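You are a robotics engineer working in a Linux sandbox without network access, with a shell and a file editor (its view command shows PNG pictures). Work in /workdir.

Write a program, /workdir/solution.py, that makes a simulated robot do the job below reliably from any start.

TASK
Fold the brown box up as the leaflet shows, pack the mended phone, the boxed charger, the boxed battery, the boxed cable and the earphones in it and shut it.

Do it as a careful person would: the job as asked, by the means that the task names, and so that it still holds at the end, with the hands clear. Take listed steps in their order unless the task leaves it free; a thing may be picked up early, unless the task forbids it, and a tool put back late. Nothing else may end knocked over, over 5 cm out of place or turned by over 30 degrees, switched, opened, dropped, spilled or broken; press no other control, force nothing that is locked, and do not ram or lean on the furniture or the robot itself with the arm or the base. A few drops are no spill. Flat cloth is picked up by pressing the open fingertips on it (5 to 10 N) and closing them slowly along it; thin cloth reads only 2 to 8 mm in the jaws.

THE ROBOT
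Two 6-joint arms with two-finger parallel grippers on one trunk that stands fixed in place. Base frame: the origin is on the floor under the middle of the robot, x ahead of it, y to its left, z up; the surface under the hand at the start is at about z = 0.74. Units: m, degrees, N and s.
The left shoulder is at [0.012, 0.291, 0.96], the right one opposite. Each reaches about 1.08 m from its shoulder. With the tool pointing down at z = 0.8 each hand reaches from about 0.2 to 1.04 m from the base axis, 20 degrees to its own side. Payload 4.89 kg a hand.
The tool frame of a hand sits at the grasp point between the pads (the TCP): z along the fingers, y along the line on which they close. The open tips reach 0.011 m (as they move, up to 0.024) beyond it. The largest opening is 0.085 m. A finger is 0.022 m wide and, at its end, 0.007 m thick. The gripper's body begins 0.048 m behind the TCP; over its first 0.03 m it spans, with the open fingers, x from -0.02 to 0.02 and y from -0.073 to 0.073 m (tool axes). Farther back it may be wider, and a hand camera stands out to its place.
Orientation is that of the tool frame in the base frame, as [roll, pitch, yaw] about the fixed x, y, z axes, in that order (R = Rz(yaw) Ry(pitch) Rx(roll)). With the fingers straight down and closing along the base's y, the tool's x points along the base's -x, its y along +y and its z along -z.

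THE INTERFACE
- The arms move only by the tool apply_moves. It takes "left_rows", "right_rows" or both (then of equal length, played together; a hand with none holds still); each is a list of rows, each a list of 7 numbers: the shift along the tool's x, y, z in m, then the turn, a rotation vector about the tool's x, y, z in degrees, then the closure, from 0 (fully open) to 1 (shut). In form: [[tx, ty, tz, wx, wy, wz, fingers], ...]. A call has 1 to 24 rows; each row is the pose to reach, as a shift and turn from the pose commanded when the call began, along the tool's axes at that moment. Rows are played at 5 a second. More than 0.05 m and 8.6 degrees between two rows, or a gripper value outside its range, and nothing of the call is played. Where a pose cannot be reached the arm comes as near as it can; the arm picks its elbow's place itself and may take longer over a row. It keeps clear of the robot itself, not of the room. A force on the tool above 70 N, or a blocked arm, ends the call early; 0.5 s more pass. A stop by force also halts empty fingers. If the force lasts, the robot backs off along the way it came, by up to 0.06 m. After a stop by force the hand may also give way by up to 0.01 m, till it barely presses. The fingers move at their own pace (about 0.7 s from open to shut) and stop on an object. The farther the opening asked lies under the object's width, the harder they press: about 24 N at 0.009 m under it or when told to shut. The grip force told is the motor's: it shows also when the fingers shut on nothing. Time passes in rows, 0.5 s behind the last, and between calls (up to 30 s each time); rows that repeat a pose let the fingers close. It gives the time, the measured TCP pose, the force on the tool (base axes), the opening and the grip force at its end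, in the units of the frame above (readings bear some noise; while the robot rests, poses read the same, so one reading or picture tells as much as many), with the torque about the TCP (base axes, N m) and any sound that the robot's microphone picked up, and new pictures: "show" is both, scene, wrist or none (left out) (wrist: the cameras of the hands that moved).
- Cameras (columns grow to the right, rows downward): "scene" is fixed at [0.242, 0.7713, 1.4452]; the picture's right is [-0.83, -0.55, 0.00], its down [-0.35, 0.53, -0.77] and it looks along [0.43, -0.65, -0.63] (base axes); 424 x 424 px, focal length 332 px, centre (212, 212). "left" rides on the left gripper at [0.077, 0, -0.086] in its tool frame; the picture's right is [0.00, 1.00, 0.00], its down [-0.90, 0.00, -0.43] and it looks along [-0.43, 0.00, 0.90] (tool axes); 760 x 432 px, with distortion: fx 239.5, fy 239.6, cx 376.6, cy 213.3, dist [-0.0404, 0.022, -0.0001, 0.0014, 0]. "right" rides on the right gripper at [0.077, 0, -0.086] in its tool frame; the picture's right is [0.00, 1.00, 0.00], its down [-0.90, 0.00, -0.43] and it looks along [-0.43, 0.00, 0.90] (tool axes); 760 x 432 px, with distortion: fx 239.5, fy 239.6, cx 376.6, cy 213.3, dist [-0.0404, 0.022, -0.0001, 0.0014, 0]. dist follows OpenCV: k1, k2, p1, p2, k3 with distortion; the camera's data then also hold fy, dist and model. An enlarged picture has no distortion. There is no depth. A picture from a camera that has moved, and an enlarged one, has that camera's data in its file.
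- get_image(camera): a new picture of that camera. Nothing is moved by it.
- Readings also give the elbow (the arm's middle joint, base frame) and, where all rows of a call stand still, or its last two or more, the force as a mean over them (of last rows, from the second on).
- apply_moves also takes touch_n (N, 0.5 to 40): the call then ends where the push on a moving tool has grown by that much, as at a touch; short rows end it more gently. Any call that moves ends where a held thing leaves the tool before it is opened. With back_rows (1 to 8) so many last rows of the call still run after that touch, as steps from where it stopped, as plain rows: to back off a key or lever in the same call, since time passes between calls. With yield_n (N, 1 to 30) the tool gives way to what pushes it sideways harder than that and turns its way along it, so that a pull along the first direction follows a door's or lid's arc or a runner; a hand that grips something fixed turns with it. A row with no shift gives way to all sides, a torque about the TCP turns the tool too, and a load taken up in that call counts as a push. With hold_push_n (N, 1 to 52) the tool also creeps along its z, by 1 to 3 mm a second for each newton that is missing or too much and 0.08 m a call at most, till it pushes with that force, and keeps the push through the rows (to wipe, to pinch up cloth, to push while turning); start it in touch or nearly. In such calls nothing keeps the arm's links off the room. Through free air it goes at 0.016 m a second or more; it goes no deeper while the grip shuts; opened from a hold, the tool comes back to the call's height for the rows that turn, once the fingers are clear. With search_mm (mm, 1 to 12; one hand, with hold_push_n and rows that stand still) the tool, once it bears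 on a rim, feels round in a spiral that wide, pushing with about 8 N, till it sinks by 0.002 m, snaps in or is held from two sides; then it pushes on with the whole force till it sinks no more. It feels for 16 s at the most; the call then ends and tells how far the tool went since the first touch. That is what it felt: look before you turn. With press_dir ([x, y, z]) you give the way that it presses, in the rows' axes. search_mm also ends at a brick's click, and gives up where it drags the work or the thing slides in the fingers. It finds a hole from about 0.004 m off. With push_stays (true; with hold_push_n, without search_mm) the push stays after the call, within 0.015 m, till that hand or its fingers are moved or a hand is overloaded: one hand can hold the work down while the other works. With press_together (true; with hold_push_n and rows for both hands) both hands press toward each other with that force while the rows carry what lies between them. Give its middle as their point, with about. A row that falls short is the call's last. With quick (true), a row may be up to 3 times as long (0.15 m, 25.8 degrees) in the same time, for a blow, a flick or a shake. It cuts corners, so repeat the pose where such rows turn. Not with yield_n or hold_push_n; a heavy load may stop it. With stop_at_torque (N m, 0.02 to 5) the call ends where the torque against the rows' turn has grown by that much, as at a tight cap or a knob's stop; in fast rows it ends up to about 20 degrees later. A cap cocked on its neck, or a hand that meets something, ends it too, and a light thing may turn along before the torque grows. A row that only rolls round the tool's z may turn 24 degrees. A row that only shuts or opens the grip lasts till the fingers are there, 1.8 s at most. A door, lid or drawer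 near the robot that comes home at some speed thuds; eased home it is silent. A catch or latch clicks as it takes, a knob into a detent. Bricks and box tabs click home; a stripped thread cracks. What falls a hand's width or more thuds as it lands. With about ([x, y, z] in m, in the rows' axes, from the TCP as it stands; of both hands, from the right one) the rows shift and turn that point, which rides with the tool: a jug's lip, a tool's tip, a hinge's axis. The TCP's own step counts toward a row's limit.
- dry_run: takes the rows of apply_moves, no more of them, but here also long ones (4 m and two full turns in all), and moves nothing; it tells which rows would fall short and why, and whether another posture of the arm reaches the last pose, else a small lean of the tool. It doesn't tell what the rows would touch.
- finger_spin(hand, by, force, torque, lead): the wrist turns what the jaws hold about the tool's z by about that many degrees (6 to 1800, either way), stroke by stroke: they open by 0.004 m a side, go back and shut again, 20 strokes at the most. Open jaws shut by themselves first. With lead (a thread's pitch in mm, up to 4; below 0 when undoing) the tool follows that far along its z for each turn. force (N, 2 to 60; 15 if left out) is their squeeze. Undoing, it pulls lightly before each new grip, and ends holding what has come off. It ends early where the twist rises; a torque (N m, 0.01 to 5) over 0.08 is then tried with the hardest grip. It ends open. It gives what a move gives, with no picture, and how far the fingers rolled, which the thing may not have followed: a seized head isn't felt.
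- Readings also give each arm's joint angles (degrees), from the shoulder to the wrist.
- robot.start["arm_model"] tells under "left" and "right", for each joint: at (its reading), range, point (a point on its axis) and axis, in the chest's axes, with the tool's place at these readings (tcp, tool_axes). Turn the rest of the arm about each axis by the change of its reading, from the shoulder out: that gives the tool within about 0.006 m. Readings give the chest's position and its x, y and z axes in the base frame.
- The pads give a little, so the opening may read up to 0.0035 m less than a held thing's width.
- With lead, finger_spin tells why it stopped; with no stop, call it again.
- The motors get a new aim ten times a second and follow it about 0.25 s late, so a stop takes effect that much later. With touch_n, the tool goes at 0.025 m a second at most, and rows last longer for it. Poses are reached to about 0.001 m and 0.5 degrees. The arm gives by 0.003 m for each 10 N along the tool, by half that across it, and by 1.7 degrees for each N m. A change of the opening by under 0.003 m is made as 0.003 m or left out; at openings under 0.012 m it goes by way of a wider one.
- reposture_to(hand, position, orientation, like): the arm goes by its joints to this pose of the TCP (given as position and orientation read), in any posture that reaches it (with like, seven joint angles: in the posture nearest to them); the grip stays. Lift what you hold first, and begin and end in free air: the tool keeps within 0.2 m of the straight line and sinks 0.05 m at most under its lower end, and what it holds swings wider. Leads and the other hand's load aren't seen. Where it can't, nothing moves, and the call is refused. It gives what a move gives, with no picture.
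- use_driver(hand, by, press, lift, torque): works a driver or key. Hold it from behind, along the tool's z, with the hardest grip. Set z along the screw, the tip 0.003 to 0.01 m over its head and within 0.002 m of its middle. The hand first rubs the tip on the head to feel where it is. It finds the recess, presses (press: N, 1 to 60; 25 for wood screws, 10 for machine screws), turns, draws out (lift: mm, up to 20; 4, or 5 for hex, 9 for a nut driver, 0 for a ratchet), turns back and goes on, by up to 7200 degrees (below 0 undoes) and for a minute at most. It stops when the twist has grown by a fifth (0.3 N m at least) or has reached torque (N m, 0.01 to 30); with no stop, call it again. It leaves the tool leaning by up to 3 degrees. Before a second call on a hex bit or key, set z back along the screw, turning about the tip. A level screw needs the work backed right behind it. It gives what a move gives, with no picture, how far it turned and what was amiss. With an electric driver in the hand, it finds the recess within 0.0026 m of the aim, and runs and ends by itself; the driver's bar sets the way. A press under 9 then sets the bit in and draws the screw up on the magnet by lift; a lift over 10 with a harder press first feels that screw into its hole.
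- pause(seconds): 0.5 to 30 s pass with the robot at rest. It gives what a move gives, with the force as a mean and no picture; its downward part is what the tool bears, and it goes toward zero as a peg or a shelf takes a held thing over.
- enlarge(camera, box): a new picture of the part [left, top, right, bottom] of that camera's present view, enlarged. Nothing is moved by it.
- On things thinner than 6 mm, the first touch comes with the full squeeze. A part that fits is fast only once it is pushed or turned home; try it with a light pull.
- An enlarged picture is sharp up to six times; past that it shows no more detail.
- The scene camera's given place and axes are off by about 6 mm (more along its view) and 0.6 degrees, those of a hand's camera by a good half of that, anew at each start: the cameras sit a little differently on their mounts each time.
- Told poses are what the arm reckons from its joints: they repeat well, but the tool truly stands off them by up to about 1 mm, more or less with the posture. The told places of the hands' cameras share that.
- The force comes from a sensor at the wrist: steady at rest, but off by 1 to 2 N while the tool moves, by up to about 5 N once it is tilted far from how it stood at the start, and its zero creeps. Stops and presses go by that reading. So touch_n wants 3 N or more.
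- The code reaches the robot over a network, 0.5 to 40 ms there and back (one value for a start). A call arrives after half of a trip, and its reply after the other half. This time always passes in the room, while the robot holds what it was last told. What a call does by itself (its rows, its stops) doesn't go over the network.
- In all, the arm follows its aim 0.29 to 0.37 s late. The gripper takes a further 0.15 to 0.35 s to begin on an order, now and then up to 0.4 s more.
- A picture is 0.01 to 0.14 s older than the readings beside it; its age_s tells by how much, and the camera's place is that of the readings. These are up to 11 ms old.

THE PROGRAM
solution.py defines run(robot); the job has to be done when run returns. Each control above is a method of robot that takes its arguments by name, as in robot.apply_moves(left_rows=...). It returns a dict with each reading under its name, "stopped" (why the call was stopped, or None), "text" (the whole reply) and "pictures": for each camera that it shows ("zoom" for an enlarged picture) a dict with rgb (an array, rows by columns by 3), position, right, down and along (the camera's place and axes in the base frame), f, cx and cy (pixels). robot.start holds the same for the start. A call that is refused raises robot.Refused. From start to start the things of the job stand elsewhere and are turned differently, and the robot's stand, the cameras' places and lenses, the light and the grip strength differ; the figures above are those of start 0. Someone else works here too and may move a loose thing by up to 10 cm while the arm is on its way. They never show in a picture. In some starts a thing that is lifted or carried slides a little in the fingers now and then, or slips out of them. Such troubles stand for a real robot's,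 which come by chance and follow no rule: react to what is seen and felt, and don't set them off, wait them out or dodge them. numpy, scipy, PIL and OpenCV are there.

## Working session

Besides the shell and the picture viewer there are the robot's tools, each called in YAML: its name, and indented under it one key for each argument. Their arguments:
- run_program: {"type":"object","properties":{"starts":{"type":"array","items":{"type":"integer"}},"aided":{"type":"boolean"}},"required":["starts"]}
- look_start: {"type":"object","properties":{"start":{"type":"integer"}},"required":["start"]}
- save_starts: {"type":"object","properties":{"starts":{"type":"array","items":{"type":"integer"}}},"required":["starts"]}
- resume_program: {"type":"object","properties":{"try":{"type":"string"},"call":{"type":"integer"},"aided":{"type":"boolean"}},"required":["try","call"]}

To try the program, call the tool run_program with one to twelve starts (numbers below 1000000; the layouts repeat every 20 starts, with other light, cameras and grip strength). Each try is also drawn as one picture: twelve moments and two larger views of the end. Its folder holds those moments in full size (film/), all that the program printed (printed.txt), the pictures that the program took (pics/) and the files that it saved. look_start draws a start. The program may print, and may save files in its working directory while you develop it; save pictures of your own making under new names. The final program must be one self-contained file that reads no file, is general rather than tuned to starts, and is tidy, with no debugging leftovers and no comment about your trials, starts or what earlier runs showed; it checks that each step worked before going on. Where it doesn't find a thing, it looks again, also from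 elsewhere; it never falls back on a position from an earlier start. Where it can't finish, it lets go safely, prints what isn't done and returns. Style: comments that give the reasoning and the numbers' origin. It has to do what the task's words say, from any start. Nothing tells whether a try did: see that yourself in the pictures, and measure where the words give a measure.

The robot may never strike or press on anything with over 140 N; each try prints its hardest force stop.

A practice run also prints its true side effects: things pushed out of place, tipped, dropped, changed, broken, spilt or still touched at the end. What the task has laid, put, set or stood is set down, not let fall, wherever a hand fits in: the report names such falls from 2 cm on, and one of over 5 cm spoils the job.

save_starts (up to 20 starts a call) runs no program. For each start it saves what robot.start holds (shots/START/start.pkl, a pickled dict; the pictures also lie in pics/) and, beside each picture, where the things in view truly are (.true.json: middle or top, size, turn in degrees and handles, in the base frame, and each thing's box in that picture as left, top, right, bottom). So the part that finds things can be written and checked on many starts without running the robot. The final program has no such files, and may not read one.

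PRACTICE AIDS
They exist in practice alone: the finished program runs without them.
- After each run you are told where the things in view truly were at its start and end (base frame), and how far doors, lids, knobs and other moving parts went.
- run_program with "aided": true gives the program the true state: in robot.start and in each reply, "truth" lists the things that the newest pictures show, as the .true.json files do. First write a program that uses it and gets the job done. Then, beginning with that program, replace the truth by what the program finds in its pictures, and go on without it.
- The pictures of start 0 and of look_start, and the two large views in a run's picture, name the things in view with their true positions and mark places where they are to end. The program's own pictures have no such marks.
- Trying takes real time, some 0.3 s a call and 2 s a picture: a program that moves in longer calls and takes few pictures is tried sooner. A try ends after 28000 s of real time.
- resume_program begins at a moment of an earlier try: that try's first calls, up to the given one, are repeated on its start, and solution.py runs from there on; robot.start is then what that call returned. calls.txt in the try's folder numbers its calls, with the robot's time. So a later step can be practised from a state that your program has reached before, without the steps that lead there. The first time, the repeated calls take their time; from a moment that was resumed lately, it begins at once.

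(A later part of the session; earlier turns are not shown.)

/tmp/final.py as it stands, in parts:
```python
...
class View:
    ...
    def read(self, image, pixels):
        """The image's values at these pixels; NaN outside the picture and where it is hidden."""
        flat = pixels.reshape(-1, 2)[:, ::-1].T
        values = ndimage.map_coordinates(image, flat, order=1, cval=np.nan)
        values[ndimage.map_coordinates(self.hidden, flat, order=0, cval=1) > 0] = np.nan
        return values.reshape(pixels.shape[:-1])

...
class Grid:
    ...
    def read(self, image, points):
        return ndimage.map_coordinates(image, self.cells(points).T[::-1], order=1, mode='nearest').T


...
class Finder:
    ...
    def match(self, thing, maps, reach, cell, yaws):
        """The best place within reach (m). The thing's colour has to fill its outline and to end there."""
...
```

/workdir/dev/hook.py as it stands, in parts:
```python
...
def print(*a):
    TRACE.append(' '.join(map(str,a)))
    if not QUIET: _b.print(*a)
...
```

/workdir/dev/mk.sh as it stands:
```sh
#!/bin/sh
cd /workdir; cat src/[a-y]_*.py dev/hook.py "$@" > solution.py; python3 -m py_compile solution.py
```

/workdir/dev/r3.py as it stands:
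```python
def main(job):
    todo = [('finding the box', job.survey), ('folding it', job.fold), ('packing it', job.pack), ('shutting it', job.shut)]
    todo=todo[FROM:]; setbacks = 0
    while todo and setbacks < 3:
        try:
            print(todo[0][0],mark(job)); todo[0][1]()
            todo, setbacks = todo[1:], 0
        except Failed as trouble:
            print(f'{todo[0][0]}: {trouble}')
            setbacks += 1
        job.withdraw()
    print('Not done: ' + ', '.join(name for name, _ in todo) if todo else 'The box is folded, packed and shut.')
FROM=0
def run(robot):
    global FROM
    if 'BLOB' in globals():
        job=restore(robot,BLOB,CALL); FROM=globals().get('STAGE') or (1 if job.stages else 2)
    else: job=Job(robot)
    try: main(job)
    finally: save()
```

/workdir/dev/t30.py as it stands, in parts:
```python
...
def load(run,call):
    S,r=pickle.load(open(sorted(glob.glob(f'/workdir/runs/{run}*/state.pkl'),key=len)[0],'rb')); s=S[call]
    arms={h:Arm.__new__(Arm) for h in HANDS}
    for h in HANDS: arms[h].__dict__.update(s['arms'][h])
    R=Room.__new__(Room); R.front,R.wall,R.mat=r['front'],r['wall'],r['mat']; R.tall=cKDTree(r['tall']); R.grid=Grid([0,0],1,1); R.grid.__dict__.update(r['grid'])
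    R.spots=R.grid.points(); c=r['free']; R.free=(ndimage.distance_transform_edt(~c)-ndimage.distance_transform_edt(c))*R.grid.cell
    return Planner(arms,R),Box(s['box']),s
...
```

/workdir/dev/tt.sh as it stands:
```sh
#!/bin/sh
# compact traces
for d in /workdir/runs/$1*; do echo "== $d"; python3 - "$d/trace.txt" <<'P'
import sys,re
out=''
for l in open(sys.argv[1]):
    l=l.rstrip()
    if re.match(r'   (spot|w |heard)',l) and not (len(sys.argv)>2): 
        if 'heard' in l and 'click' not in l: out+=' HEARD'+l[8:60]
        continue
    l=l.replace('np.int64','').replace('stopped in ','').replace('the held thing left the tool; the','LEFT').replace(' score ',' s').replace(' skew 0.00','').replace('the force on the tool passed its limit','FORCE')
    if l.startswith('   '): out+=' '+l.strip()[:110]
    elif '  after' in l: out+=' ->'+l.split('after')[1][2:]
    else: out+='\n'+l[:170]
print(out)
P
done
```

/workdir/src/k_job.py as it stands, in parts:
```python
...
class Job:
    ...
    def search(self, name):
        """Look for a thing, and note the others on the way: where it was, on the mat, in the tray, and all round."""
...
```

```bash
cd /workdir; cat runs/094_start53/trace.txt | cut -c1-200; python3 - <<'E'
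exec(open('/workdir/dev/core.py').read())
L=pickle.load(open(f'runs/094_start53/log.pkl','rb'))
for l in L[8:]: T=l['truth']; print(l['t'],[(T['brown box '+k]['now'],len(L)-T['brown box '+k]['stamp']) for k in('back wall','lid','lid flap')])
E
for s in 41 42 43 49 51 54 58 55 50; do dev/tt.sh 092_start$s | grep -v "side by\|ears by\|wing by\|^$\|^folding\|^finding\|front wall by\|flap by" | grep -v "^[0-9]* #[0-9]* \(mended\|boxed\|earph\)[^:]*s-\?[0-9]*$" | cut -c1-420; done
```

```text
shutting it #432
1102   after l err=[3.7, -0.3],0.5 wt=98/87 bw=40/39 l=13/14 f=104/92 lbe=92/85 lw=60/59 rbe=94/86 rw=61/59
1143   after l err=[5.0, -0.4],0.4 wt=98/87 bw=86/85 l=66/67 lw=97/87 rw=87/92
1163   after l err=[4.5, -0.5],0.3 wt=98/89 bw=91/89 l=75/77 lw=95/87 rw=19/92
1193   after l err=[3.9, -0.2],0.5 wt=98/89 bw=92/90 l=86/87 f=92/101 lw=95/88 rw=26/92
1216   after l err=[3.7, -0.1],0.4 wt=98/89 bw=92/90 l=88/91 f=92/100 lw=90/88 rw=89/92
The box is folded, packed and shut.
1140.0 [(84.7, 8), (67.2, 8), (92.5, 8)]
1143.4 [(84.7, 7), (67.2, 7), (92.5, 7)]
1159.5 [(84.7, 7), (76.9, 6), (92.1, 6)]
1163.3 [(89.4, 5), (76.9, 5), (92.1, 5)]
1188.9 [(89.4, 5), (87.4, 4), (100.6, 4)]
1192.7 [(90.5, 3), (87.4, 3), (100.6, 3)]
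1211.8 [(90.5, 3), (90.8, 2), (100.5, 2)]
1215.5 [(90.5, 1), (90.8, 1), (100.5, 1)]
== /workdir/runs/092_start41
57 survey front [0.71 0.71] 0.536 wall -0.845 tall 1600 err=[-0.8, -0.6],-0.4
281 relocated [-20. -20.] 10 cpu 6 err=[1.5, -0.7],0.3
438 #164 inner wall by left s28 v2 pin (35, 40) 38 stop 454.9 row 5 (left hand): LEFT comman stop 458.1 row 5 (left hand): LEFT comman stop 474.6 row 1 (left hand): FORCE a
inner wall: the left hand was stopped: row 1 (left hand): FORCE at 70 N (the readings are from after the stop); the commanded pose is now the measured one -> err=[1.3, -0.5],-0.3 fw=89/89 wt=78/84 iw=5/95
674 relocated [40. 21.] 40 cpu 40 err=[-0.5, -1.2],0.2 iw=82/95
763 relocated [-41. -20.] -10 cpu 3 err=[-0.1, -0.3],-0.2 iw=82/95
763 #276 back wall by right s28 v2 pin (-35, -40) 25 -> err=[-0.4, -0.2],-0.3 iw=82/95 bw=44/44 l=16/0
packing it #303
shutting it #393 -> err=[0.2, -1.7],-0.1 iw=82/95 bw=44/44 l=16/15 lw=100/58 rw=57/59 -> err=[0.6, -1.2],-0.0 iw=82/95 bw=92/90 l=68/68 f=92/103 lw=89/88 rw=87/98 -> err=[0.6, -0.9],-0.1 iw=82/95 bw=92/90 l=88/91 f=92/102 lw=90/88 rw=89/98
The box is folded, packed and shut.
== /workdir/runs/092_start42
59 survey front [1. 0.] 0.432 wall -0.590 tall 1714 err=[-1.1, -0.6],-0.3
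399 #149 inner wall by left s30 v0 pin (35, -40) 25 stop 449.3 row 5 (left hand): LEFT comman -> err=[0.5, -2.0],0.7 fw=90/89 wt=89/88 iw=90/91 lbe=94/85
587 relocated [-99. -62.] 0 cpu 10 err=[0.6, -3.0],0.6 lbe=94/85
826 #293 back wall by right s7 v0 pin (-35, 40) 25 -> err=[-1.6, 0.2],-0.2 bw=36/44 l=15/0 lbe=94/86
packing it #322
shutting it #409 -> err=[0.1, -2.5],0.3 bw=42/44 l=8/6 lbe=94/86 lw=58/59 rw=60/58 -> err=[0.7, -3.4],0.4 bw=90/90 l=68/67 f=92/102 lw=89/88 rw=89/92 -> err=[0.3, -2.4],0.4 bw=90/90 l=86/91 f=92/101 lw=90/88 rw=91/92 -> err=[0.4, -2.6],0.4 bw=90/90 l=90/91 f=92/101 lw=90/88 rw=89/92
The box is folded, packed and shut.
== /workdir/runs/092_start43
57 survey front [1. 0.] 0.336 wall -0.584 tall 1569 err=[-1.7, -0.2],-0.1
left side: the left side caught on something -> err=[0.3, 1.4],-0.2 ls=71/70 lfe=-2/-1 lbe=-2/-1
383 relocated [42.  3.] 0 cpu 1 err=[0.5, 1.9],-0.1
441 #173 inner wall by right s30 v0 pin (35, 40) 25 -> err=[-1.6, 0.1],0.2 fw=90/89 wt=86/87 iw=90/92
716 #276 back wall by left s28 v2 pin (-35, -70) 25 -> err=[0.2, 1.0],-0.3 bw=33/36 l=18/0
packing it #305
shutting it #393 -> err=[0.3, 1.3],-0.2 bw=35/36 l=16/15 lw=98/59 rw=59/58 -> err=[0.9, 0.7],0.2 bw=87/87 l=66/66 f=92/101 lw=97/87 rw=87/98 -> err=[0.5, 1.1],0.1 bw=91/90 l=88/91 f=92/101 lw=90/88 rw=88/98
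The box is folded, packed and shut.
== /workdir/runs/092_start49
57 survey front [1. 0.] 0.336 wall -0.686 tall 1451 err=[-0.6, 0.3],-0.1
380 #146 inner wall by right s30 v0 pin (35, 40) 25 -> err=[-0.8, 0.3],-0.2 fw=89/89 wt=88/84 iw=90/96
651 #246 back wall by right s16 v0 pin (-35, 40) 25 -> err=[-1.5, 0.2],-0.2 bw=41/41 l=8/0
743 relocated [-22.   2.] 1 cpu 0 err=[-2.7, 0.1],0.5
packing it #283
boxed cable: the fingers did not close on it as they should
867 #344 search boxed cable found cable face up [ 0.602 -0.468  0.746] 341 true [0.602, -0.469, 0.755] -19 tilt 0 age 0
shutting it #383 -> err=[-2.0, 0.5],0.1 bw=37/41 l=12/8 lw=58/58 rw=57/58 -> err=[-1.4, 0.2],0.6 bw=91/90 l=66/66 f=92/101 lw=89/88 rw=87/100 -> err=[-2.1, 0.4],0.5 bw=91/90 l=88/91 f=92/100 lw=90/88 rw=88/100
The box is folded, packed and shut.
== /workdir/runs/092_start51
60 survey front [1. 0.] 0.436 wall -0.634 tall 823 err=[1.0, -0.8],-0.2
450 #168 inner wall by left s30 v0 pin (35, -40) 25 -> err=[1.4, 0.6],0.2 fw=89/89 wt=88/86 iw=90/93
645 relocated [-60.  -0.] 0 cpu 3 err=[1.2, -0.8],0.3
782 #285 back wall by left s12 v2 pin (-35, -70) 25 -> err=[1.9, -1.8],0.2 bw=36/36 l=16/0
packing it #313
shutting it #402 -> err=[1.7, -0.3],0.3 bw=37/36 l=15/15 lw=57/58 rw=56/57 -> err=[1.8, -0.8],0.2 bw=88/88 l=69/70 f=92/102 lw=89/87 rw=17/98 -> err=[1.4, -0.8],0.2 bw=91/90 l=89/91 f=92/102 lw=90/88 rw=88/98
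The box is folded, packed and shut.
== /workdir/runs/092_start54
58 survey front [1. 0.] 0.336 wall -0.628 tall 1717 err=[0.4, 1.0],0.2
348 relocated [60. -1.] 0 cpu 2 err=[0.5, 1.2],0.6 lbe=94/87
405 #156 inner wall by right s30 v0 pin (35, 40) 25 stop 446.2 row 5 (right hand): LEFT comma -> err=[0.0, 0.4],-0.1 fw=89/89 wt=88/87 iw=90/92 lbe=94/87
675 #259 back wall by left s28 v2 pin (-35, -70) 25 -> err=[0.2, -0.8],0.4 bw=36/40 l=14/0 lbe=94/87
packing it #288
shutting it #374 -> err=[-0.6, -0.4],0.1 bw=39/40 l=9/9 lbe=94/87 lw=59/59 rw=54/60 -> err=[0.9, -0.8],0.6 bw=91/90 l=64/64 f=92/102 lw=92/88 rw=89/96 -> err=[0.5, -0.5],0.5 bw=92/90 l=87/91 f=92/101 lw=90/88 rw=89/96 -> err=[0.6, -0.6],0.5 bw=92/90 l=87/91 f=92/101 lw=90/88 rw=89/96
The box is folded, packed and shut.
== /workdir/runs/092_start58
60 survey front [1.   0.01] 0.488 wall -0.592 tall 1976 err=[0.1, 0.8],-0.3
352 relocated [ 60. -40.] 0 cpu 2 err=[3.0, 1.2],0.0 lbe=91/85
424 #157 inner wall by left s31 v4 pin (58, -40) 25 stop 446.1 row 5 (left hand): LEFT comman stop 449.1 row 4 (left hand): LEFT comman TEXT left hand out of reach, approached as far as the arm can: row 4 (row 4: the arm would meet the other arm; SHORT#183 l n7 F1 j[29.8, 48.0, 0.0, 53.3, 96.8, 91.0, -45.2] -> err=[2.6, 1.3],0.4 fw=89/89 wt=88/88 iw=90/91 lbe=91/85
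668 relocated [-59.  41.] -39 cpu 14 err=[0.1, 2.0],0.3 lbe=91/85
732 #266 back wall by right s12 v0 pin (-35, 40) 25 -> err=[0.1, 1.5],-0.1 bw=35/38 l=13/-0
835 relocated [-21.   2.] 20 cpu 1 err=[1.4, 2.0],0.1
packing it #305
shutting it #406 -> err=[0.6, 1.4],-0.1 bw=37/38 l=10/10 lw=58/58 rw=53/60 -> err=[1.1, 1.1],0.2 bw=92/90 l=66/68 f=92/103 lw=91/88 rw=88/97 -> err=[0.8, 1.8],-0.0 bw=92/90 l=88/91 f=92/103 lw=90/88 rw=89/97
The box is folded, packed and shut.
== /workdir/runs/092_start55
59 survey front [1. 0.] 0.384 wall -0.639 tall 2641 err=[0.5, -0.3],-0.1
356 relocated [ 20. -79.] 10 cpu 4 err=[2.4, 0.7],0.2 lbe=93/84
386 relocated [-20.  -2.] 40 cpu 5 err=[2.0, -1.9],-0.1 lbe=93/84
447 #167 inner wall by right s30 v0 pin (35, 40) 25 -> err=[-0.5, -1.3],-0.2 fw=90/89 wt=86/84 iw=90/95 lbe=93/84
743 #275 back wall by left s28 v2 pin (-35, -40) 25 -> err=[0.4, -2.1],-0.0 bw=34/36 l=11/0 lbe=93/84
833 relocated [-20.  -2.] 1 cpu 0 err=[0.3, -1.7],0.2 lbe=93/85
packing it #311
shutting it #399 -> err=[0.9, -1.6],0.0 bw=35/36 l=10/9 lbe=93/85 lw=59/60 rw=56/59 -> err=[0.9, -2.6],0.3 bw=88/89 l=71/70 f=92/103 lw=90/88 rw=88/95 -> err=[0.5, -1.7],0.3 bw=90/90 l=89/91 f=92/103 lw=90/88 rw=88/95
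The box is folded, packed and shut.
== /workdir/runs/092_start50
61 survey front [1.   0.01] 0.384 wall -0.643 tall 2416 err=[1.0, 0.2],0.9
425 #157 inner wall by right s33 v0 pin (58, 40) 38 stop 444.5 row 5 (right hand): LEFT comma stop 461.3 row 1 (right hand): FORCE
inner wall: the right hand was stopped: row 1 (right hand): FORCE at 70 N (the readings are from after the stop); the commanded pose is now the measured one -> err=[2.4, 1.5],0.1 fw=87/89 wt=42/81 iw=47/98 lbe=93/86
636 relocated [-20.   1.] 10 cpu 5 err=[3.6, -0.1],0.4 iw=82/98 lbe=93/86
699 #259 back wall by left s18 v2 pin (0, -70) 25 -> err=[3.0, 0.3],0.5 iw=82/98 bw=39/39 l=22/22 lbe=93/86
824 relocated [19.  3.] -59 cpu 19 err=[2.2, 2.6],0.7 iw=82/98 lbe=93/86
packing it #298
shutting it #389 -> err=[2.5, 2.1],0.3 iw=82/98 bw=39/38 l=22/22 lbe=93/86 lw=72/59 rw=55/58 -> err=[2.3, 1.4],0.4 iw=82/98 bw=86/84 l=66/69 f=92/101 lw=97/87 rw=89/97 -> err=[2.7, 1.9],0.6 iw=82/98 bw=94/90 l=86/90 f=92/101 lw=90/88 rw=89/97 -> err=[2.7, 1.9],0.4 iw=82/98 bw=93/90 l=87/91 f=92/101 lw=90/88 rw=89/97 -> err=[2.8, 2.1],0.4 iw=82/98 bw=93/90 l=87/91 f=92/101 lw=90/88 rw=90/97
The box is folded, packed and shut.
```

View /workdir/runs/094_start53/film.png

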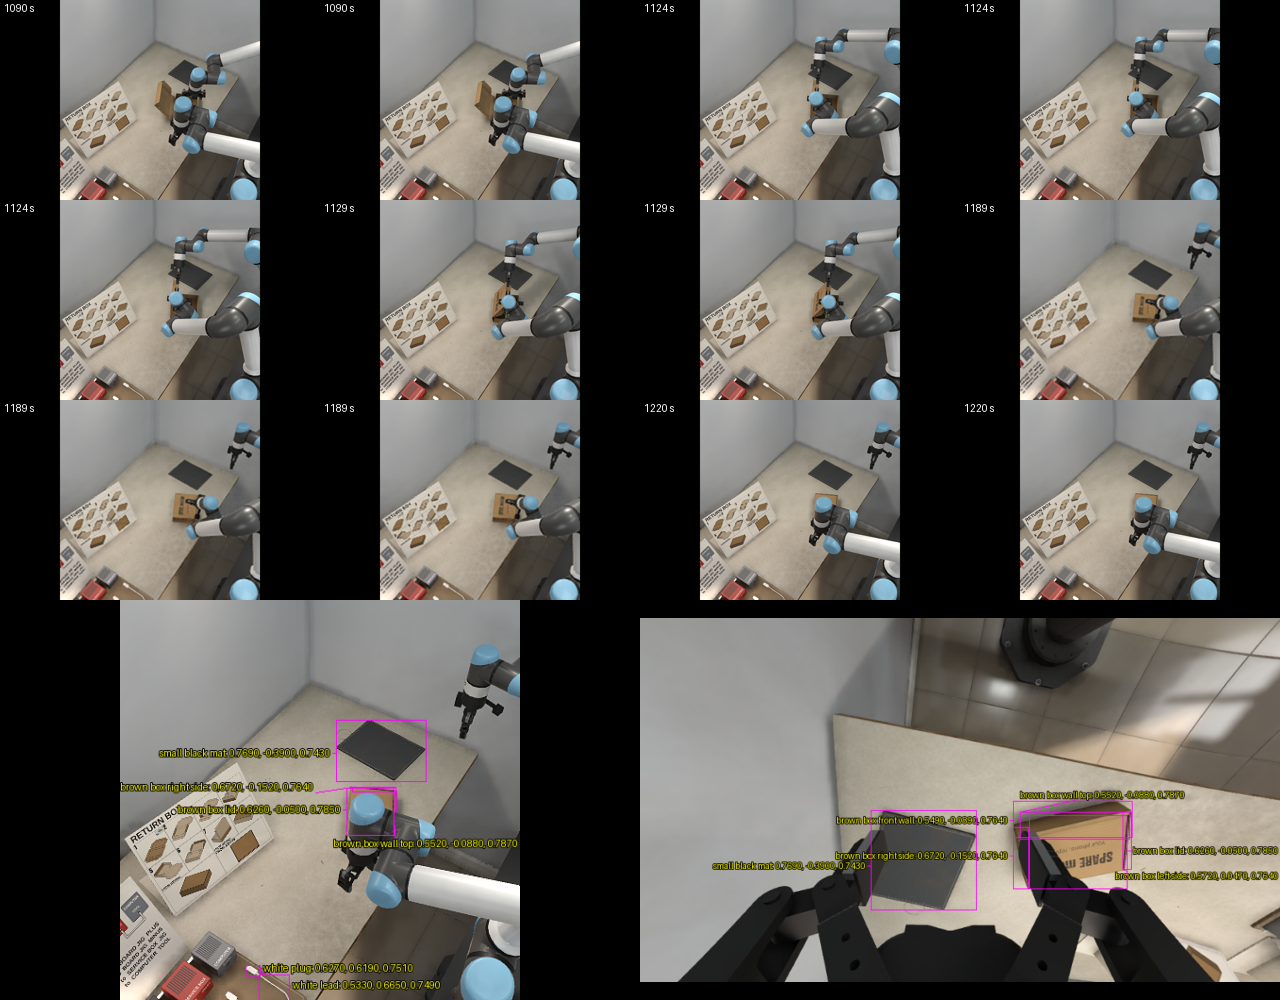

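```bash
cd /workdir && cp -r src src_bak_1320 && dev/mk.sh dev/r3.py && cat > dev/tq.sh <<'E'
#!/bin/sh
# only the unusual lines of traces
for d in /workdir/runs/$1*; do python3 - "$d/trace.txt" <<'P'
import sys,re
out=[]; L=open(sys.argv[1]).read().splitlines(); seen={}
for i,l in enumerate(L):
    l=l.replace('np.int64','').replace('stopped in ','')
    m=re.match(r'\d+ #\d+ (.*) by ',l)
    if m:
        seen[m.group(1)]=seen.get(m.group(1),0)+1
        if seen[m.group(1)]>1: out.append('AGAIN '+l[:60]+' after: '+[q for q in L[:i] if '  after' in q][-1].split('after')[1][:110])
    elif re.match(r'[a-z ]+: |the |Not done',l) or ' search ' in l or 'found' in l or 'topple' in l or 'passed its limit' in l or 'POSTURE' in l or ('heard' in l and 'click' not in l): out.append(l[:150])
    elif 'SHORT' in l: out.append(l.strip()[:14])
    m=re.search(r'err=\[(.*), (.*)\],',l)
    if m and max(abs(float(m.group(1))),abs(float(m.group(2))))>4.5: seen['err']=max(seen.get('err',0),abs(float(m.group(1))),abs(float(m.group(2))))
a=[l for l in L if '  after' in l]
bw=[re.search(r'bw=\S+',l).group(0) for l in a if 'bw=' in l][:1]
k=[i for i,l in enumerate(L) if l.startswith('shutting it #')]
sh=[re.search(r' l=\S+',l).group(0) for l in L[k[0]:] if ' l=' in l] if k else []
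print('==',sys.argv[1].split('/')[-2],'err',seen.get('err','ok'),bw,''.join(sh)); print('\n'.join('   '+o for o in out)) if out else 0
P
done
E
chmod +x dev/tq.sh
```

```text
(no output)
```

run_program:
  starts: [40,44,45,46,48,52,56,59,67,73,77,70]
  aided: true

```text
start 40: the program ran to its end; ended at 1049 s after 406 calls; force stops 0; side effects: none; picture: runs/095_start40/film.png
truly, at the start (base frame, m): brown box middle [0.643, 0.075, 0.741], turned -108.0 degrees; mended phone middle [0.765, -0.308, 0.754], turned 103.0 degrees; brown box inside top [0.645, 0.075, 0.743], turned -108.0 degrees; boxed charger middle [0.681, -0.349, 0.758], turned 96.0 degrees; boxed battery middle [0.662, -0.245, 0.754], turned 105.0 degrees; boxed cable middle [0.593, -0.365, 0.755], turned 102.0 degrees; earphones middle [0.574, -0.262, 0.755], turned 94.0 degrees; brown box front wall middle [0.544, 0.108, 0.741], turned to -0.0 degrees (shut 90.0, open 0.0); brown box right front ear middle [0.5, -0.019, 0.741], turned to -0.0 degrees (shut 90.0, open 0.0); brown box wall top middle [0.52, 0.116, 0.741], turned to -0.0 degrees (shut 90.0, open 0.0); brown box right side middle [0.601, -0.052, 0.741], turned to 0.0 degrees (shut 90.0, open 0.0); brown box inner wall middle [0.495, 0.124, 0.741], turned to -0.0 degrees (shut 90.0, open 0.0); brown box back wall middle [0.742, 0.043, 0.741], turned to -0.0 degrees (shut 90.0, open 0.0); brown box right back ear middle [0.7, -0.084, 0.741], turned to 0.0 degrees (shut 90.0, open 0.0); small black mat middle [0.666, -0.295, 0.743], turned 100.0 degrees; brown box left front ear middle [0.584, 0.236, 0.741], turned to -0.0 degrees (shut 90.0, open 0.0)
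truly, at the end (base frame, m): brown box middle [0.546, 0.08, 0.741], turned -108.0 degrees; white plug middle [0.577, 0.619, 0.751], turned -90.0 degrees; small black mat middle [0.666, -0.295, 0.743], turned 100.0 degrees; mini computer middle [0.692, 0.647, 0.774], turned -90.0 degrees; brown box right side middle [0.511, -0.026, 0.764], turned to 89.8 degrees (shut 90.0, open 0.0); brown box right lid wing middle [0.514, -0.023, 0.767], turned to 87.6 degrees (shut 90.0, open 0.0); brown box left side middle [0.582, 0.186, 0.764], turned to 90.0 degrees (shut 90.0, open 0.0); brown box left lid wing middle [0.582, 0.181, 0.767], turned to 87.6 degrees (shut 90.0, open 0.0); service box middle [0.692, 0.76, 0.774], turned -90.0 degrees
truly, parts that move: brown box front wall turns from 90 (shut) to 0 (open) degrees: -0 at the start, -0 to 90.6 on the way, 89.4 at the end; brown box right front ear turns from 90 (shut) to 0 (open) degrees: -0 at the start, -74.9 to 143.5 on the way, 89.6 at the end; brown box wall top turns from 90 (shut) to 0 (open) degrees: -0 at the start, -0 to 98.5 on the way, 82 at the end; brown box right side turns from 90 (shut) to 0 (open) degrees: 0 at the start, 0 to 159.7 on the way, 89.8 at the end; brown box inner wall turns from 90 (shut) to 0 (open) degrees: -0 at the start, -0 to 110.9 on the way, 97 at the end; brown box back wall turns from 90 (shut) to 0 (open) degrees: -0 at the start, -0.1 to 90.6 on the way, 90.5 at the end; brown box right back ear turns from 90 (shut) to 0 (open) degrees: 0 at the start, -74.8 to 142.9 on the way, 88.2 at the end; brown box left front ear turns from 90 (shut) to 0 (open) degrees: -0 at the start, -74.6 to 146.8 on the way, 89.6 at the end
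The box is folded, packed and shut.

start 44: the program ran to its end; ended at 1138 s after 458 calls; force stops 1, the hardest at 73 N; side effects: none; picture: runs/095_start44/film.png
truly, at the start (base frame, m): brown box middle [0.583, -0.06, 0.741], turned -109.0 degrees; mended phone middle [0.545, -0.514, 0.754], turned 12.0 degrees; brown box inside top [0.584, -0.06, 0.743], turned -109.0 degrees; boxed charger middle [0.507, -0.429, 0.758], turned 5.0 degrees; boxed battery middle [0.61, -0.413, 0.754], turned 14.0 degrees; boxed cable middle [0.493, -0.34, 0.755], turned 11.0 degrees; earphones middle [0.596, -0.324, 0.755], turned 3.0 degrees; brown box left side middle [0.627, 0.067, 0.741], turned to 0.0 degrees (shut 90.0, open 0.0); brown box left back ear middle [0.725, 0.032, 0.741], turned to 0.0 degrees (shut 90.0, open 0.0); brown box back wall middle [0.681, -0.095, 0.741], turned to -0.0 degrees (shut 90.0, open 0.0); brown box left front ear middle [0.527, 0.102, 0.741], turned to -0.0 degrees (shut 90.0, open 0.0); brown box front wall middle [0.484, -0.025, 0.741], turned to -0.0 degrees (shut 90.0, open 0.0); brown box left lid wing middle [0.819, -0.011, 0.741], turned to 0.0 degrees (shut 90.0, open 0.0); brown box lid middle [0.774, -0.128, 0.741], turned to 0.0 degrees (shut 90.0, open 0.0); brown box wall top middle [0.46, -0.017, 0.741], turned to -0.0 degrees (shut 90.0, open 0.0); brown box inner wall middle [0.436, -0.008, 0.741], turned to 0.0 degrees (shut 90.0, open 0.0)
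truly, at the end (base frame, m): brown box middle [0.569, -0.064, 0.741], turned -110.0 degrees; brown box inside top [0.571, -0.065, 0.743], turned -110.0 degrees; small black mat middle [0.56, -0.416, 0.743], turned 9.0 degrees; brown box left side middle [0.608, 0.04, 0.764], turned to 89.2 degrees (shut 90.0, open 0.0); brown box left lid wing middle [0.608, 0.036, 0.767], turned to 87.5 degrees (shut 90.0, open 0.0); brown box wall top middle [0.496, -0.037, 0.787], turned to 89.7 degrees (shut 90.0, open 0.0); brown box front wall middle [0.492, -0.036, 0.764], turned to 89.3 degrees (shut 90.0, open 0.0); brown box inner wall middle [0.499, -0.039, 0.765], turned to 89.4 degrees (shut 90.0, open 0.0); mini computer middle [0.642, 0.547, 0.774], turned -90.0 degrees; brown box lid flap middle [0.505, -0.041, 0.765], turned to 99.7 degrees (shut 90.0, open 0.0); brown box right side middle [0.53, -0.169, 0.764], turned to 89.9 degrees (shut 90.0, open 0.0); brown box right lid wing middle [0.534, -0.166, 0.767], turned to 87.6 degrees (shut 90.0, open 0.0)
truly, parts that move: brown box left side turns from 90 (shut) to 0 (open) degrees: 0 at the start, 0 to 159.8 on the way, 89.2 at the end; brown box left back ear turns from 90 (shut) to 0 (open) degrees: 0 at the start, -75.1 to 140.7 on the way, 90 at the end; brown box back wall turns from 90 (shut) to 0 (open) degrees: -0 at the start, -0.1 to 90.6 on the way, 90.5 at the end; brown box left front ear turns from 90 (shut) to 0 (open) degrees: -0 at the start, -75.1 to 143.6 on the way, 89.6 at the end; brown box front wall turns from 90 (shut) to 0 (open) degrees: -0 at the start, -0 to 90.6 on the way, 89.3 at the end; brown box left lid wing turns from 90 (shut) to 0 (open) degrees: 0 at the start, 0 to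 101.9 on the way, 87.5 at the end; brown box lid turns from 90 (shut) to 0 (open) degrees: 0 at the start, 0 to 90.8 on the way, 90.8 at the end; brown box wall top turns from 90 (shut) to 0 (open) degrees: -0 at the start, -0 to 98.3 on the way, 89.7 at the end
The box is folded, packed and shut.

start 45: the program ran to its end; ended at 1013 s after 398 calls; force stops 0; side effects: none; picture: runs/095_start45/film.png
truly, at the start (base frame, m): brown box middle [0.616, -0.017, 0.741], turned -66.0 degrees; mended phone middle [0.558, -0.322, 0.754], turned -109.0 degrees; brown box inside top [0.618, -0.016, 0.743], turned -66.0 degrees; boxed charger middle [0.651, -0.331, 0.758], turned -116.0 degrees; boxed battery middle [0.613, -0.429, 0.754], turned -107.0 degrees; boxed cable middle [0.735, -0.364, 0.755], turned -110.0 degrees; earphones middle [0.696, -0.462, 0.755], turned -118.0 degrees; brown box left side middle [0.562, 0.106, 0.741], turned to 0.0 degrees (shut 90.0, open 0.0); small black mat middle [0.636, -0.384, 0.743], turned -112.0 degrees; brown box left front ear middle [0.465, 0.062, 0.741], turned to -0.0 degrees (shut 90.0, open 0.0); brown box front wall middle [0.521, -0.059, 0.741], turned to -0.0 degrees (shut 90.0, open 0.0); brown box wall top middle [0.497, -0.07, 0.741], turned to -0.0 degrees (shut 90.0, open 0.0); brown box left back ear middle [0.657, 0.147, 0.741], turned to 0.0 degrees (shut 90.0, open 0.0); brown box inner wall middle [0.474, -0.08, 0.741], turned to -0.0 degrees (shut 90.0, open 0.0); brown box back wall middle [0.712, 0.025, 0.741], turned to -0.0 degrees (shut 90.0, open 0.0); brown box right front ear middle [0.573, -0.183, 0.741], turned to -0.0 degrees (shut 90.0, open 0.0)
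truly, at the end (base frame, m): brown box middle [0.622, -0.018, 0.741], turned -66.0 degrees; small black mat middle [0.636, -0.384, 0.743], turned -112.0 degrees; brown box left side middle [0.577, 0.084, 0.764], turned to 89.3 degrees (shut 90.0, open 0.0); brown box left lid wing middle [0.581, 0.082, 0.767], turned to 87.5 degrees (shut 90.0, open 0.0); brown box wall top middle [0.551, -0.05, 0.786], turned to 90.7 degrees (shut 90.0, open 0.0); brown box front wall middle [0.548, -0.051, 0.764], turned to 89.3 degrees (shut 90.0, open 0.0); brown box right side middle [0.668, -0.12, 0.764], turned to 89.6 degrees (shut 90.0, open 0.0); brown box inner wall middle [0.554, -0.048, 0.764], turned to 88.4 degrees (shut 90.0, open 0.0); white plug middle [0.627, 0.619, 0.751], turned -90.0 degrees; white lead middle [0.533, 0.665, 0.749]
truly, parts that move: brown box left side turns from 90 (shut) to 0 (open) degrees: 0 at the start, 0 to 159.7 on the way, 89.3 at the end; brown box left front ear turns from 90 (shut) to 0 (open) degrees: -0 at the start, -74.7 to 147.7 on the way, 89.6 at the end; brown box front wall turns from 90 (shut) to 0 (open) degrees: -0 at the start, -0 to 90.6 on the way, 89.3 at the end; brown box wall top turns from 90 (shut) to 0 (open) degrees: -0 at the start, -0 to 98.4 on the way, 90.7 at the end; brown box left back ear turns from 90 (shut) to 0 (open) degrees: 0 at the start, -74.7 to 144.3 on the way, 90 at the end; brown box inner wall turns from 90 (shut) to 0 (open) degrees: -0 at the start, -0 to 110.5 on the way, 88.4 at the end; brown box back wall turns from 90 (shut) to 0 (open) degrees: -0 at the start, -0.1 to 90.5 on the way, 90.5 at the end; brown box right front ear turns from 90 (shut) to 0 (open) degrees: -0 at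 the start, -74.7 to 143.7 on the way, 89.6 at the end
The box is folded, packed and shut.

start 46: the program ran to its end; ended at 1005 s after 412 calls; force stops 0; side effects: none; picture: runs/095_start46/film.png
truly, at the start (base frame, m): brown box middle [0.475, -0.141, 0.741], turned -99.0 degrees; mended phone middle [0.615, -0.405, 0.754], turned 168.0 degrees; brown box inside top [0.476, -0.142, 0.743], turned -99.0 degrees; boxed charger middle [0.617, -0.498, 0.758], turned 161.0 degrees; boxed battery middle [0.515, -0.472, 0.754], turned 170.0 degrees; boxed cable middle [0.594, -0.585, 0.755], turned 167.0 degrees; earphones middle [0.492, -0.559, 0.755], turned 159.0 degrees; small black mat middle [0.562, -0.489, 0.743], turned 165.0 degrees; brown box left back ear middle [0.598, -0.026, 0.741], turned to 0.0 degrees (shut 90.0, open 0.0); brown box left side middle [0.496, -0.009, 0.741], turned to 0.0 degrees (shut 90.0, open 0.0); brown box back wall middle [0.578, -0.158, 0.741], turned to -0.0 degrees (shut 90.0, open 0.0); brown box left lid wing middle [0.698, -0.052, 0.741], turned to 0.0 degrees (shut 90.0, open 0.0); brown box lid middle [0.675, -0.174, 0.741], turned to 0.0 degrees (shut 90.0, open 0.0); brown box left front ear middle [0.391, 0.008, 0.741], turned to -0.0 degrees (shut 90.0, open 0.0); brown box front wall middle [0.372, -0.125, 0.741], turned to -0.0 degrees (shut 90.0, open 0.0); brown box right back ear middle [0.556, -0.29, 0.741], turned to 0.0 degrees (shut 90.0, open 0.0)
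truly, at the end (base frame, m): brown box middle [0.477, -0.132, 0.741], turned -91.0 degrees; brown box inside top [0.479, -0.132, 0.743], turned -91.0 degrees; small black mat middle [0.562, -0.489, 0.743], turned 165.0 degrees; white plug middle [0.477, 0.519, 0.751], turned -90.0 degrees; mini computer middle [0.592, 0.547, 0.774], turned -90.0 degrees; white lead middle [0.383, 0.565, 0.749]; brown box left side middle [0.479, -0.021, 0.764], turned to 90.0 degrees (shut 90.0, open 0.0); box folding leaflet middle [0.792, 0.318, 0.873], turned -92.0 degrees; brown box left lid wing middle [0.481, -0.024, 0.767], turned to 87.6 degrees (shut 90.0, open 0.0); brown box right side middle [0.476, -0.244, 0.764], turned to 90.0 degrees (shut 90.0, open 0.0); brown box right lid wing middle [0.478, -0.24, 0.767], turned to 87.6 degrees (shut 90.0, open 0.0); white plug middle [0.477, 0.611, 0.751], turned -90.0 degrees; brown box right front ear middle [0.398, -0.214, 0.764], turned to 89.6 degrees (shut 90.0, open 0.0); brown box left back ear middle [0.557, -0.047, 0.764], turned to 90.0 degrees (shut 90.0, open 0.0)
truly, parts that move: brown box left back ear turns from 90 (shut) to 0 (open) degrees: 0 at the start, -74.3 to 151.6 on the way, 90 at the end; brown box left side turns from 90 (shut) to 0 (open) degrees: 0 at the start, 0 to 159.6 on the way, 90 at the end; brown box back wall turns from 90 (shut) to 0 (open) degrees: -0 at the start, -0.1 to 90.6 on the way, 90.5 at the end; brown box left lid wing turns from 90 (shut) to 0 (open) degrees: 0 at the start, 0 to 100.8 on the way, 87.6 at the end; brown box lid turns from 90 (shut) to 0 (open) degrees: 0 at the start, -0.1 to 91.1 on the way, 91.1 at the end; brown box left front ear turns from 90 (shut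) to 0 (open) degrees: -0 at the start, -74.4 to 143.5 on the way, 89.6 at the end; brown box front wall turns from 90 (shut) to 0 (open) degrees: -0 at the start, -0 to 90.6 on the way, 89.3 at the end; brown box right back ear turns from 90 (shut) to 0 (open) degrees: 0 at the start, -76.4 to 144.4 on the way, 89.3 at the end
The box is folded, packed and shut.

start 48: the program ran to its end; ended at 1013 s after 409 calls; force stops 0; side effects: none; picture: runs/095_start48/film.png
truly, at the start (base frame, m): brown box middle [0.486, -0.086, 0.741], turned -103.0 degrees; mended phone middle [0.648, -0.431, 0.754], turned 148.0 degrees; brown box inside top [0.487, -0.087, 0.743], turned -103.0 degrees; boxed charger middle [0.618, -0.519, 0.758], turned 141.0 degrees; boxed battery middle [0.531, -0.459, 0.754], turned 150.0 degrees; boxed cable middle [0.567, -0.593, 0.755], turned 147.0 degrees; earphones middle [0.48, -0.533, 0.755], turned 139.0 degrees; brown box front wall middle [0.384, -0.062, 0.741], turned to -0.0 degrees (shut 90.0, open 0.0); brown box left side middle [0.517, 0.044, 0.741], turned to 0.0 degrees (shut 90.0, open 0.0); brown box wall top middle [0.359, -0.057, 0.741], turned to -0.0 degrees (shut 90.0, open 0.0); brown box left front ear middle [0.413, 0.069, 0.741], turned to 0.0 degrees (shut 90.0, open 0.0); brown box back wall middle [0.587, -0.11, 0.741], turned to -0.0 degrees (shut 90.0, open 0.0); brown box inner wall middle [0.334, -0.051, 0.741], turned to -0.0 degrees (shut 90.0, open 0.0); brown box left back ear middle [0.617, 0.02, 0.741], turned to 0.0 degrees (shut 90.0, open 0.0); brown box right side middle [0.455, -0.217, 0.741], turned to 0.0 degrees (shut 90.0, open 0.0); brown box right front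 ear middle [0.351, -0.192, 0.741], turned to -0.0 degrees (shut 90.0, open 0.0)
truly, at the end (base frame, m): brown box middle [0.55, -0.119, 0.741], turned -96.0 degrees; brown box inside top [0.552, -0.119, 0.743], turned -96.0 degrees; small black mat middle [0.57, -0.492, 0.743], turned 145.0 degrees; white plug middle [0.527, 0.519, 0.751], turned -90.0 degrees; white lead middle [0.433, 0.565, 0.749]; brown box left side middle [0.561, -0.008, 0.764], turned to 89.9 degrees (shut 90.0, open 0.0); brown box left lid wing middle [0.563, -0.012, 0.767], turned to 87.6 degrees (shut 90.0, open 0.0); mini computer middle [0.642, 0.547, 0.774], turned -90.0 degrees; brown box right side middle [0.539, -0.23, 0.764], turned to 89.9 degrees (shut 90.0, open 0.0); brown box right lid wing middle [0.542, -0.226, 0.767], turned to 87.6 degrees (shut 90.0, open 0.0); white plug middle [0.527, 0.611, 0.751], turned -90.0 degrees
truly, parts that move: brown box front wall turns from 90 (shut) to 0 (open) degrees: -0 at the start, -0 to 90.7 on the way, 89.4 at the end; brown box left side turns from 90 (shut) to 0 (open) degrees: 0 at the start, 0 to 159.8 on the way, 89.9 at the end; brown box wall top turns from 90 (shut) to 0 (open) degrees: -0 at the start, -0 to 98.3 on the way, 90.4 at the end; brown box left front ear turns from 90 (shut) to 0 (open) degrees: 0 at the start, -75.2 to 144.3 on the way, 89.6 at the end; brown box back wall turns from 90 (shut) to 0 (open) degrees: -0 at the start, -0.1 to 90.5 on the way, 90.5 at the end; brown box inner wall turns from 90 (shut) to 0 (open) degrees: -0 at the start, -0 to 109.4 on the way, 88.7 at the end; brown box left back ear turns from 90 (shut) to 0 (open) degrees: 0 at the start, -75.2 to 144.6 on the way, 90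 at the end; brown box right side turns from 90 (shut) to 0 (open) degrees: 0 at the start, 0 to 160 on the way, 89.9 at the end
The box is folded, packed and shut.

start 52: the program ran to its end; ended at 1190 s after 480 calls; force stops 0; side effects: none; picture: runs/095_start52/film.png
truly, at the start (base frame, m): brown box middle [0.599, -0.018, 0.741], turned -88.0 degrees; mended phone middle [0.53, -0.305, 0.754], turned -103.0 degrees; brown box inside top [0.601, -0.018, 0.743], turned -88.0 degrees; boxed charger middle [0.623, -0.305, 0.758], turned -110.0 degrees; boxed battery middle [0.595, -0.406, 0.754], turned -101.0 degrees; boxed cable middle [0.71, -0.329, 0.755], turned -104.0 degrees; earphones middle [0.682, -0.43, 0.755], turned -112.0 degrees; brown box front wall middle [0.495, -0.022, 0.741], turned to -0.0 degrees (shut 90.0, open 0.0); brown box wall top middle [0.469, -0.023, 0.741], turned to -0.0 degrees (shut 90.0, open 0.0); brown box inner wall middle [0.444, -0.024, 0.741], turned to -0.0 degrees (shut 90.0, open 0.0); brown box right side middle [0.605, -0.152, 0.741], turned to 0.0 degrees (shut 90.0, open 0.0); brown box left side middle [0.593, 0.116, 0.741], turned to 0.0 degrees (shut 90.0, open 0.0); brown box back wall middle [0.703, -0.013, 0.741], turned to -0.0 degrees (shut 90.0, open 0.0); brown box right front ear middle [0.498, -0.156, 0.741], turned to 0.0 degrees (shut 90.0, open 0.0); brown box left front ear middle [0.487, 0.112, 0.741], turned to 0.0 degrees (shut 90.0, open 0.0); brown box right back ear middle [0.708, -0.147, 0.741], turned to 0.0 degrees (shut 90.0, open 0.0)
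truly, at the end (base frame, m): brown box middle [0.566, -0.036, 0.741], turned -88.0 degrees; small black mat middle [0.613, -0.359, 0.743], turned -106.0 degrees; brown box right side middle [0.57, -0.148, 0.764], turned to 89.4 degrees (shut 90.0, open 0.0); brown box right lid wing middle [0.572, -0.144, 0.768], turned to 87.5 degrees (shut 90.0, open 0.0); brown box wall top middle [0.488, -0.039, 0.787], turned to 81.3 degrees (shut 90.0, open 0.0); brown box left side middle [0.563, 0.075, 0.764], turned to 89.8 degrees (shut 90.0, open 0.0); brown box left lid wing middle [0.565, 0.071, 0.768], turned to 87.6 degrees (shut 90.0, open 0.0); brown box inner wall middle [0.492, -0.039, 0.765], turned to 97.7 degrees (shut 90.0, open 0.0); brown box front wall middle [0.485, -0.039, 0.764], turned to 89.4 degrees (shut 90.0, open 0.0); brown box lid flap middle [0.499, -0.038, 0.766], turned to 101.7 degrees (shut 90.0, open 0.0); brown box lid middle [0.571, -0.036, 0.785], turned to 90.6 degrees (shut 90.0, open 0.0); white plug middle [0.627, 0.619, 0.751], turned -90.0 degrees; white lead middle [0.534, 0.665, 0.749]
truly, parts that move: brown box front wall turns from 90 (shut) to 0 (open) degrees: -0 at the start, -0 to 90.6 on the way, 89.4 at the end; brown box wall top turns from 90 (shut) to 0 (open) degrees: -0 at the start, -0 to 98.1 on the way, 81.3 at the end; brown box inner wall turns from 90 (shut) to 0 (open) degrees: -0 at the start, -0 to 110.4 on the way, 97.7 at the end; brown box right side turns from 90 (shut) to 0 (open) degrees: 0 at the start, 0 to 159.9 on the way, 89.4 at the end; brown box left side turns from 90 (shut) to 0 (open) degrees: 0 at the start, 0 to 159.7 on the way, 89.8 at the end; brown box back wall turns from 90 (shut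) to 0 (open) degrees: -0 at the start, -0.1 to 90.5 on the way, 90.4 at the end; brown box right front ear turns from 90 (shut) to 0 (open) degrees: 0 at the start, -75.4 to 145.8 on the way, 89.6 at the end; brown box left front ear turns from 90 (shut) to 0 (open) degrees: 0 at the start, -74.8 to 141.8 on the way, 89.6 at the end
The box is folded, packed and shut.

start 56: the program ran to its end; ended at 1194 s after 479 calls; force stops 0; side effects: none; picture: runs/095_start56/film.png
truly, at the start (base frame, m): brown box middle [0.69, 0.054, 0.741], turned -96.0 degrees; mended phone middle [0.748, -0.405, 0.754], turned 4.0 degrees; brown box inside top [0.692, 0.054, 0.743], turned -96.0 degrees; boxed charger middle [0.722, -0.315, 0.758], turned -3.0 degrees; boxed battery middle [0.827, -0.314, 0.754], turned 6.0 degrees; boxed cable middle [0.721, -0.225, 0.755], turned 3.0 degrees; earphones middle [0.826, -0.224, 0.755], turned -5.0 degrees; brown box left front ear middle [0.599, 0.198, 0.741], turned to -0.0 degrees (shut 90.0, open 0.0); brown box front wall middle [0.587, 0.065, 0.741], turned to -0.0 degrees (shut 90.0, open 0.0); brown box wall top middle [0.561, 0.068, 0.741], turned to -0.0 degrees (shut 90.0, open 0.0); brown box inner wall middle [0.536, 0.07, 0.741], turned to 0.0 degrees (shut 90.0, open 0.0); brown box left side middle [0.705, 0.187, 0.741], turned to 0.0 degrees (shut 90.0, open 0.0); small black mat middle [0.777, -0.31, 0.743], turned 1.0 degrees; brown box left back ear middle [0.808, 0.176, 0.741], turned to 0.0 degrees (shut 90.0, open 0.0); brown box right front ear middle [0.57, -0.068, 0.741], turned to -0.0 degrees (shut 90.0, open 0.0); brown box back wall middle [0.794, 0.043, 0.741], turned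 to -0.0 degrees (shut 90.0, open 0.0)
truly, at the end (base frame, m): brown box middle [0.644, 0.087, 0.741], turned -108.0 degrees; white lead middle [0.583, 0.665, 0.749]; white plug middle [0.677, 0.619, 0.751], turned -90.0 degrees; brown box wall top middle [0.57, 0.111, 0.787], turned to 79.0 degrees (shut 90.0, open 0.0); brown box left side middle [0.679, 0.193, 0.764], turned to 89.4 degrees (shut 90.0, open 0.0); brown box left lid wing middle [0.68, 0.189, 0.767], turned to 87.5 degrees (shut 90.0, open 0.0); brown box right side middle [0.61, -0.019, 0.764], turned to 89.3 degrees (shut 90.0, open 0.0); brown box right lid wing middle [0.613, -0.016, 0.767], turned to 87.5 degrees (shut 90.0, open 0.0); brown box front wall middle [0.567, 0.112, 0.764], turned to 89.5 degrees (shut 90.0, open 0.0); brown box inner wall middle [0.573, 0.11, 0.766], turned to 99.9 degrees (shut 90.0, open 0.0); brown box lid flap middle [0.58, 0.108, 0.764], turned to 101.3 degrees (shut 90.0, open 0.0)
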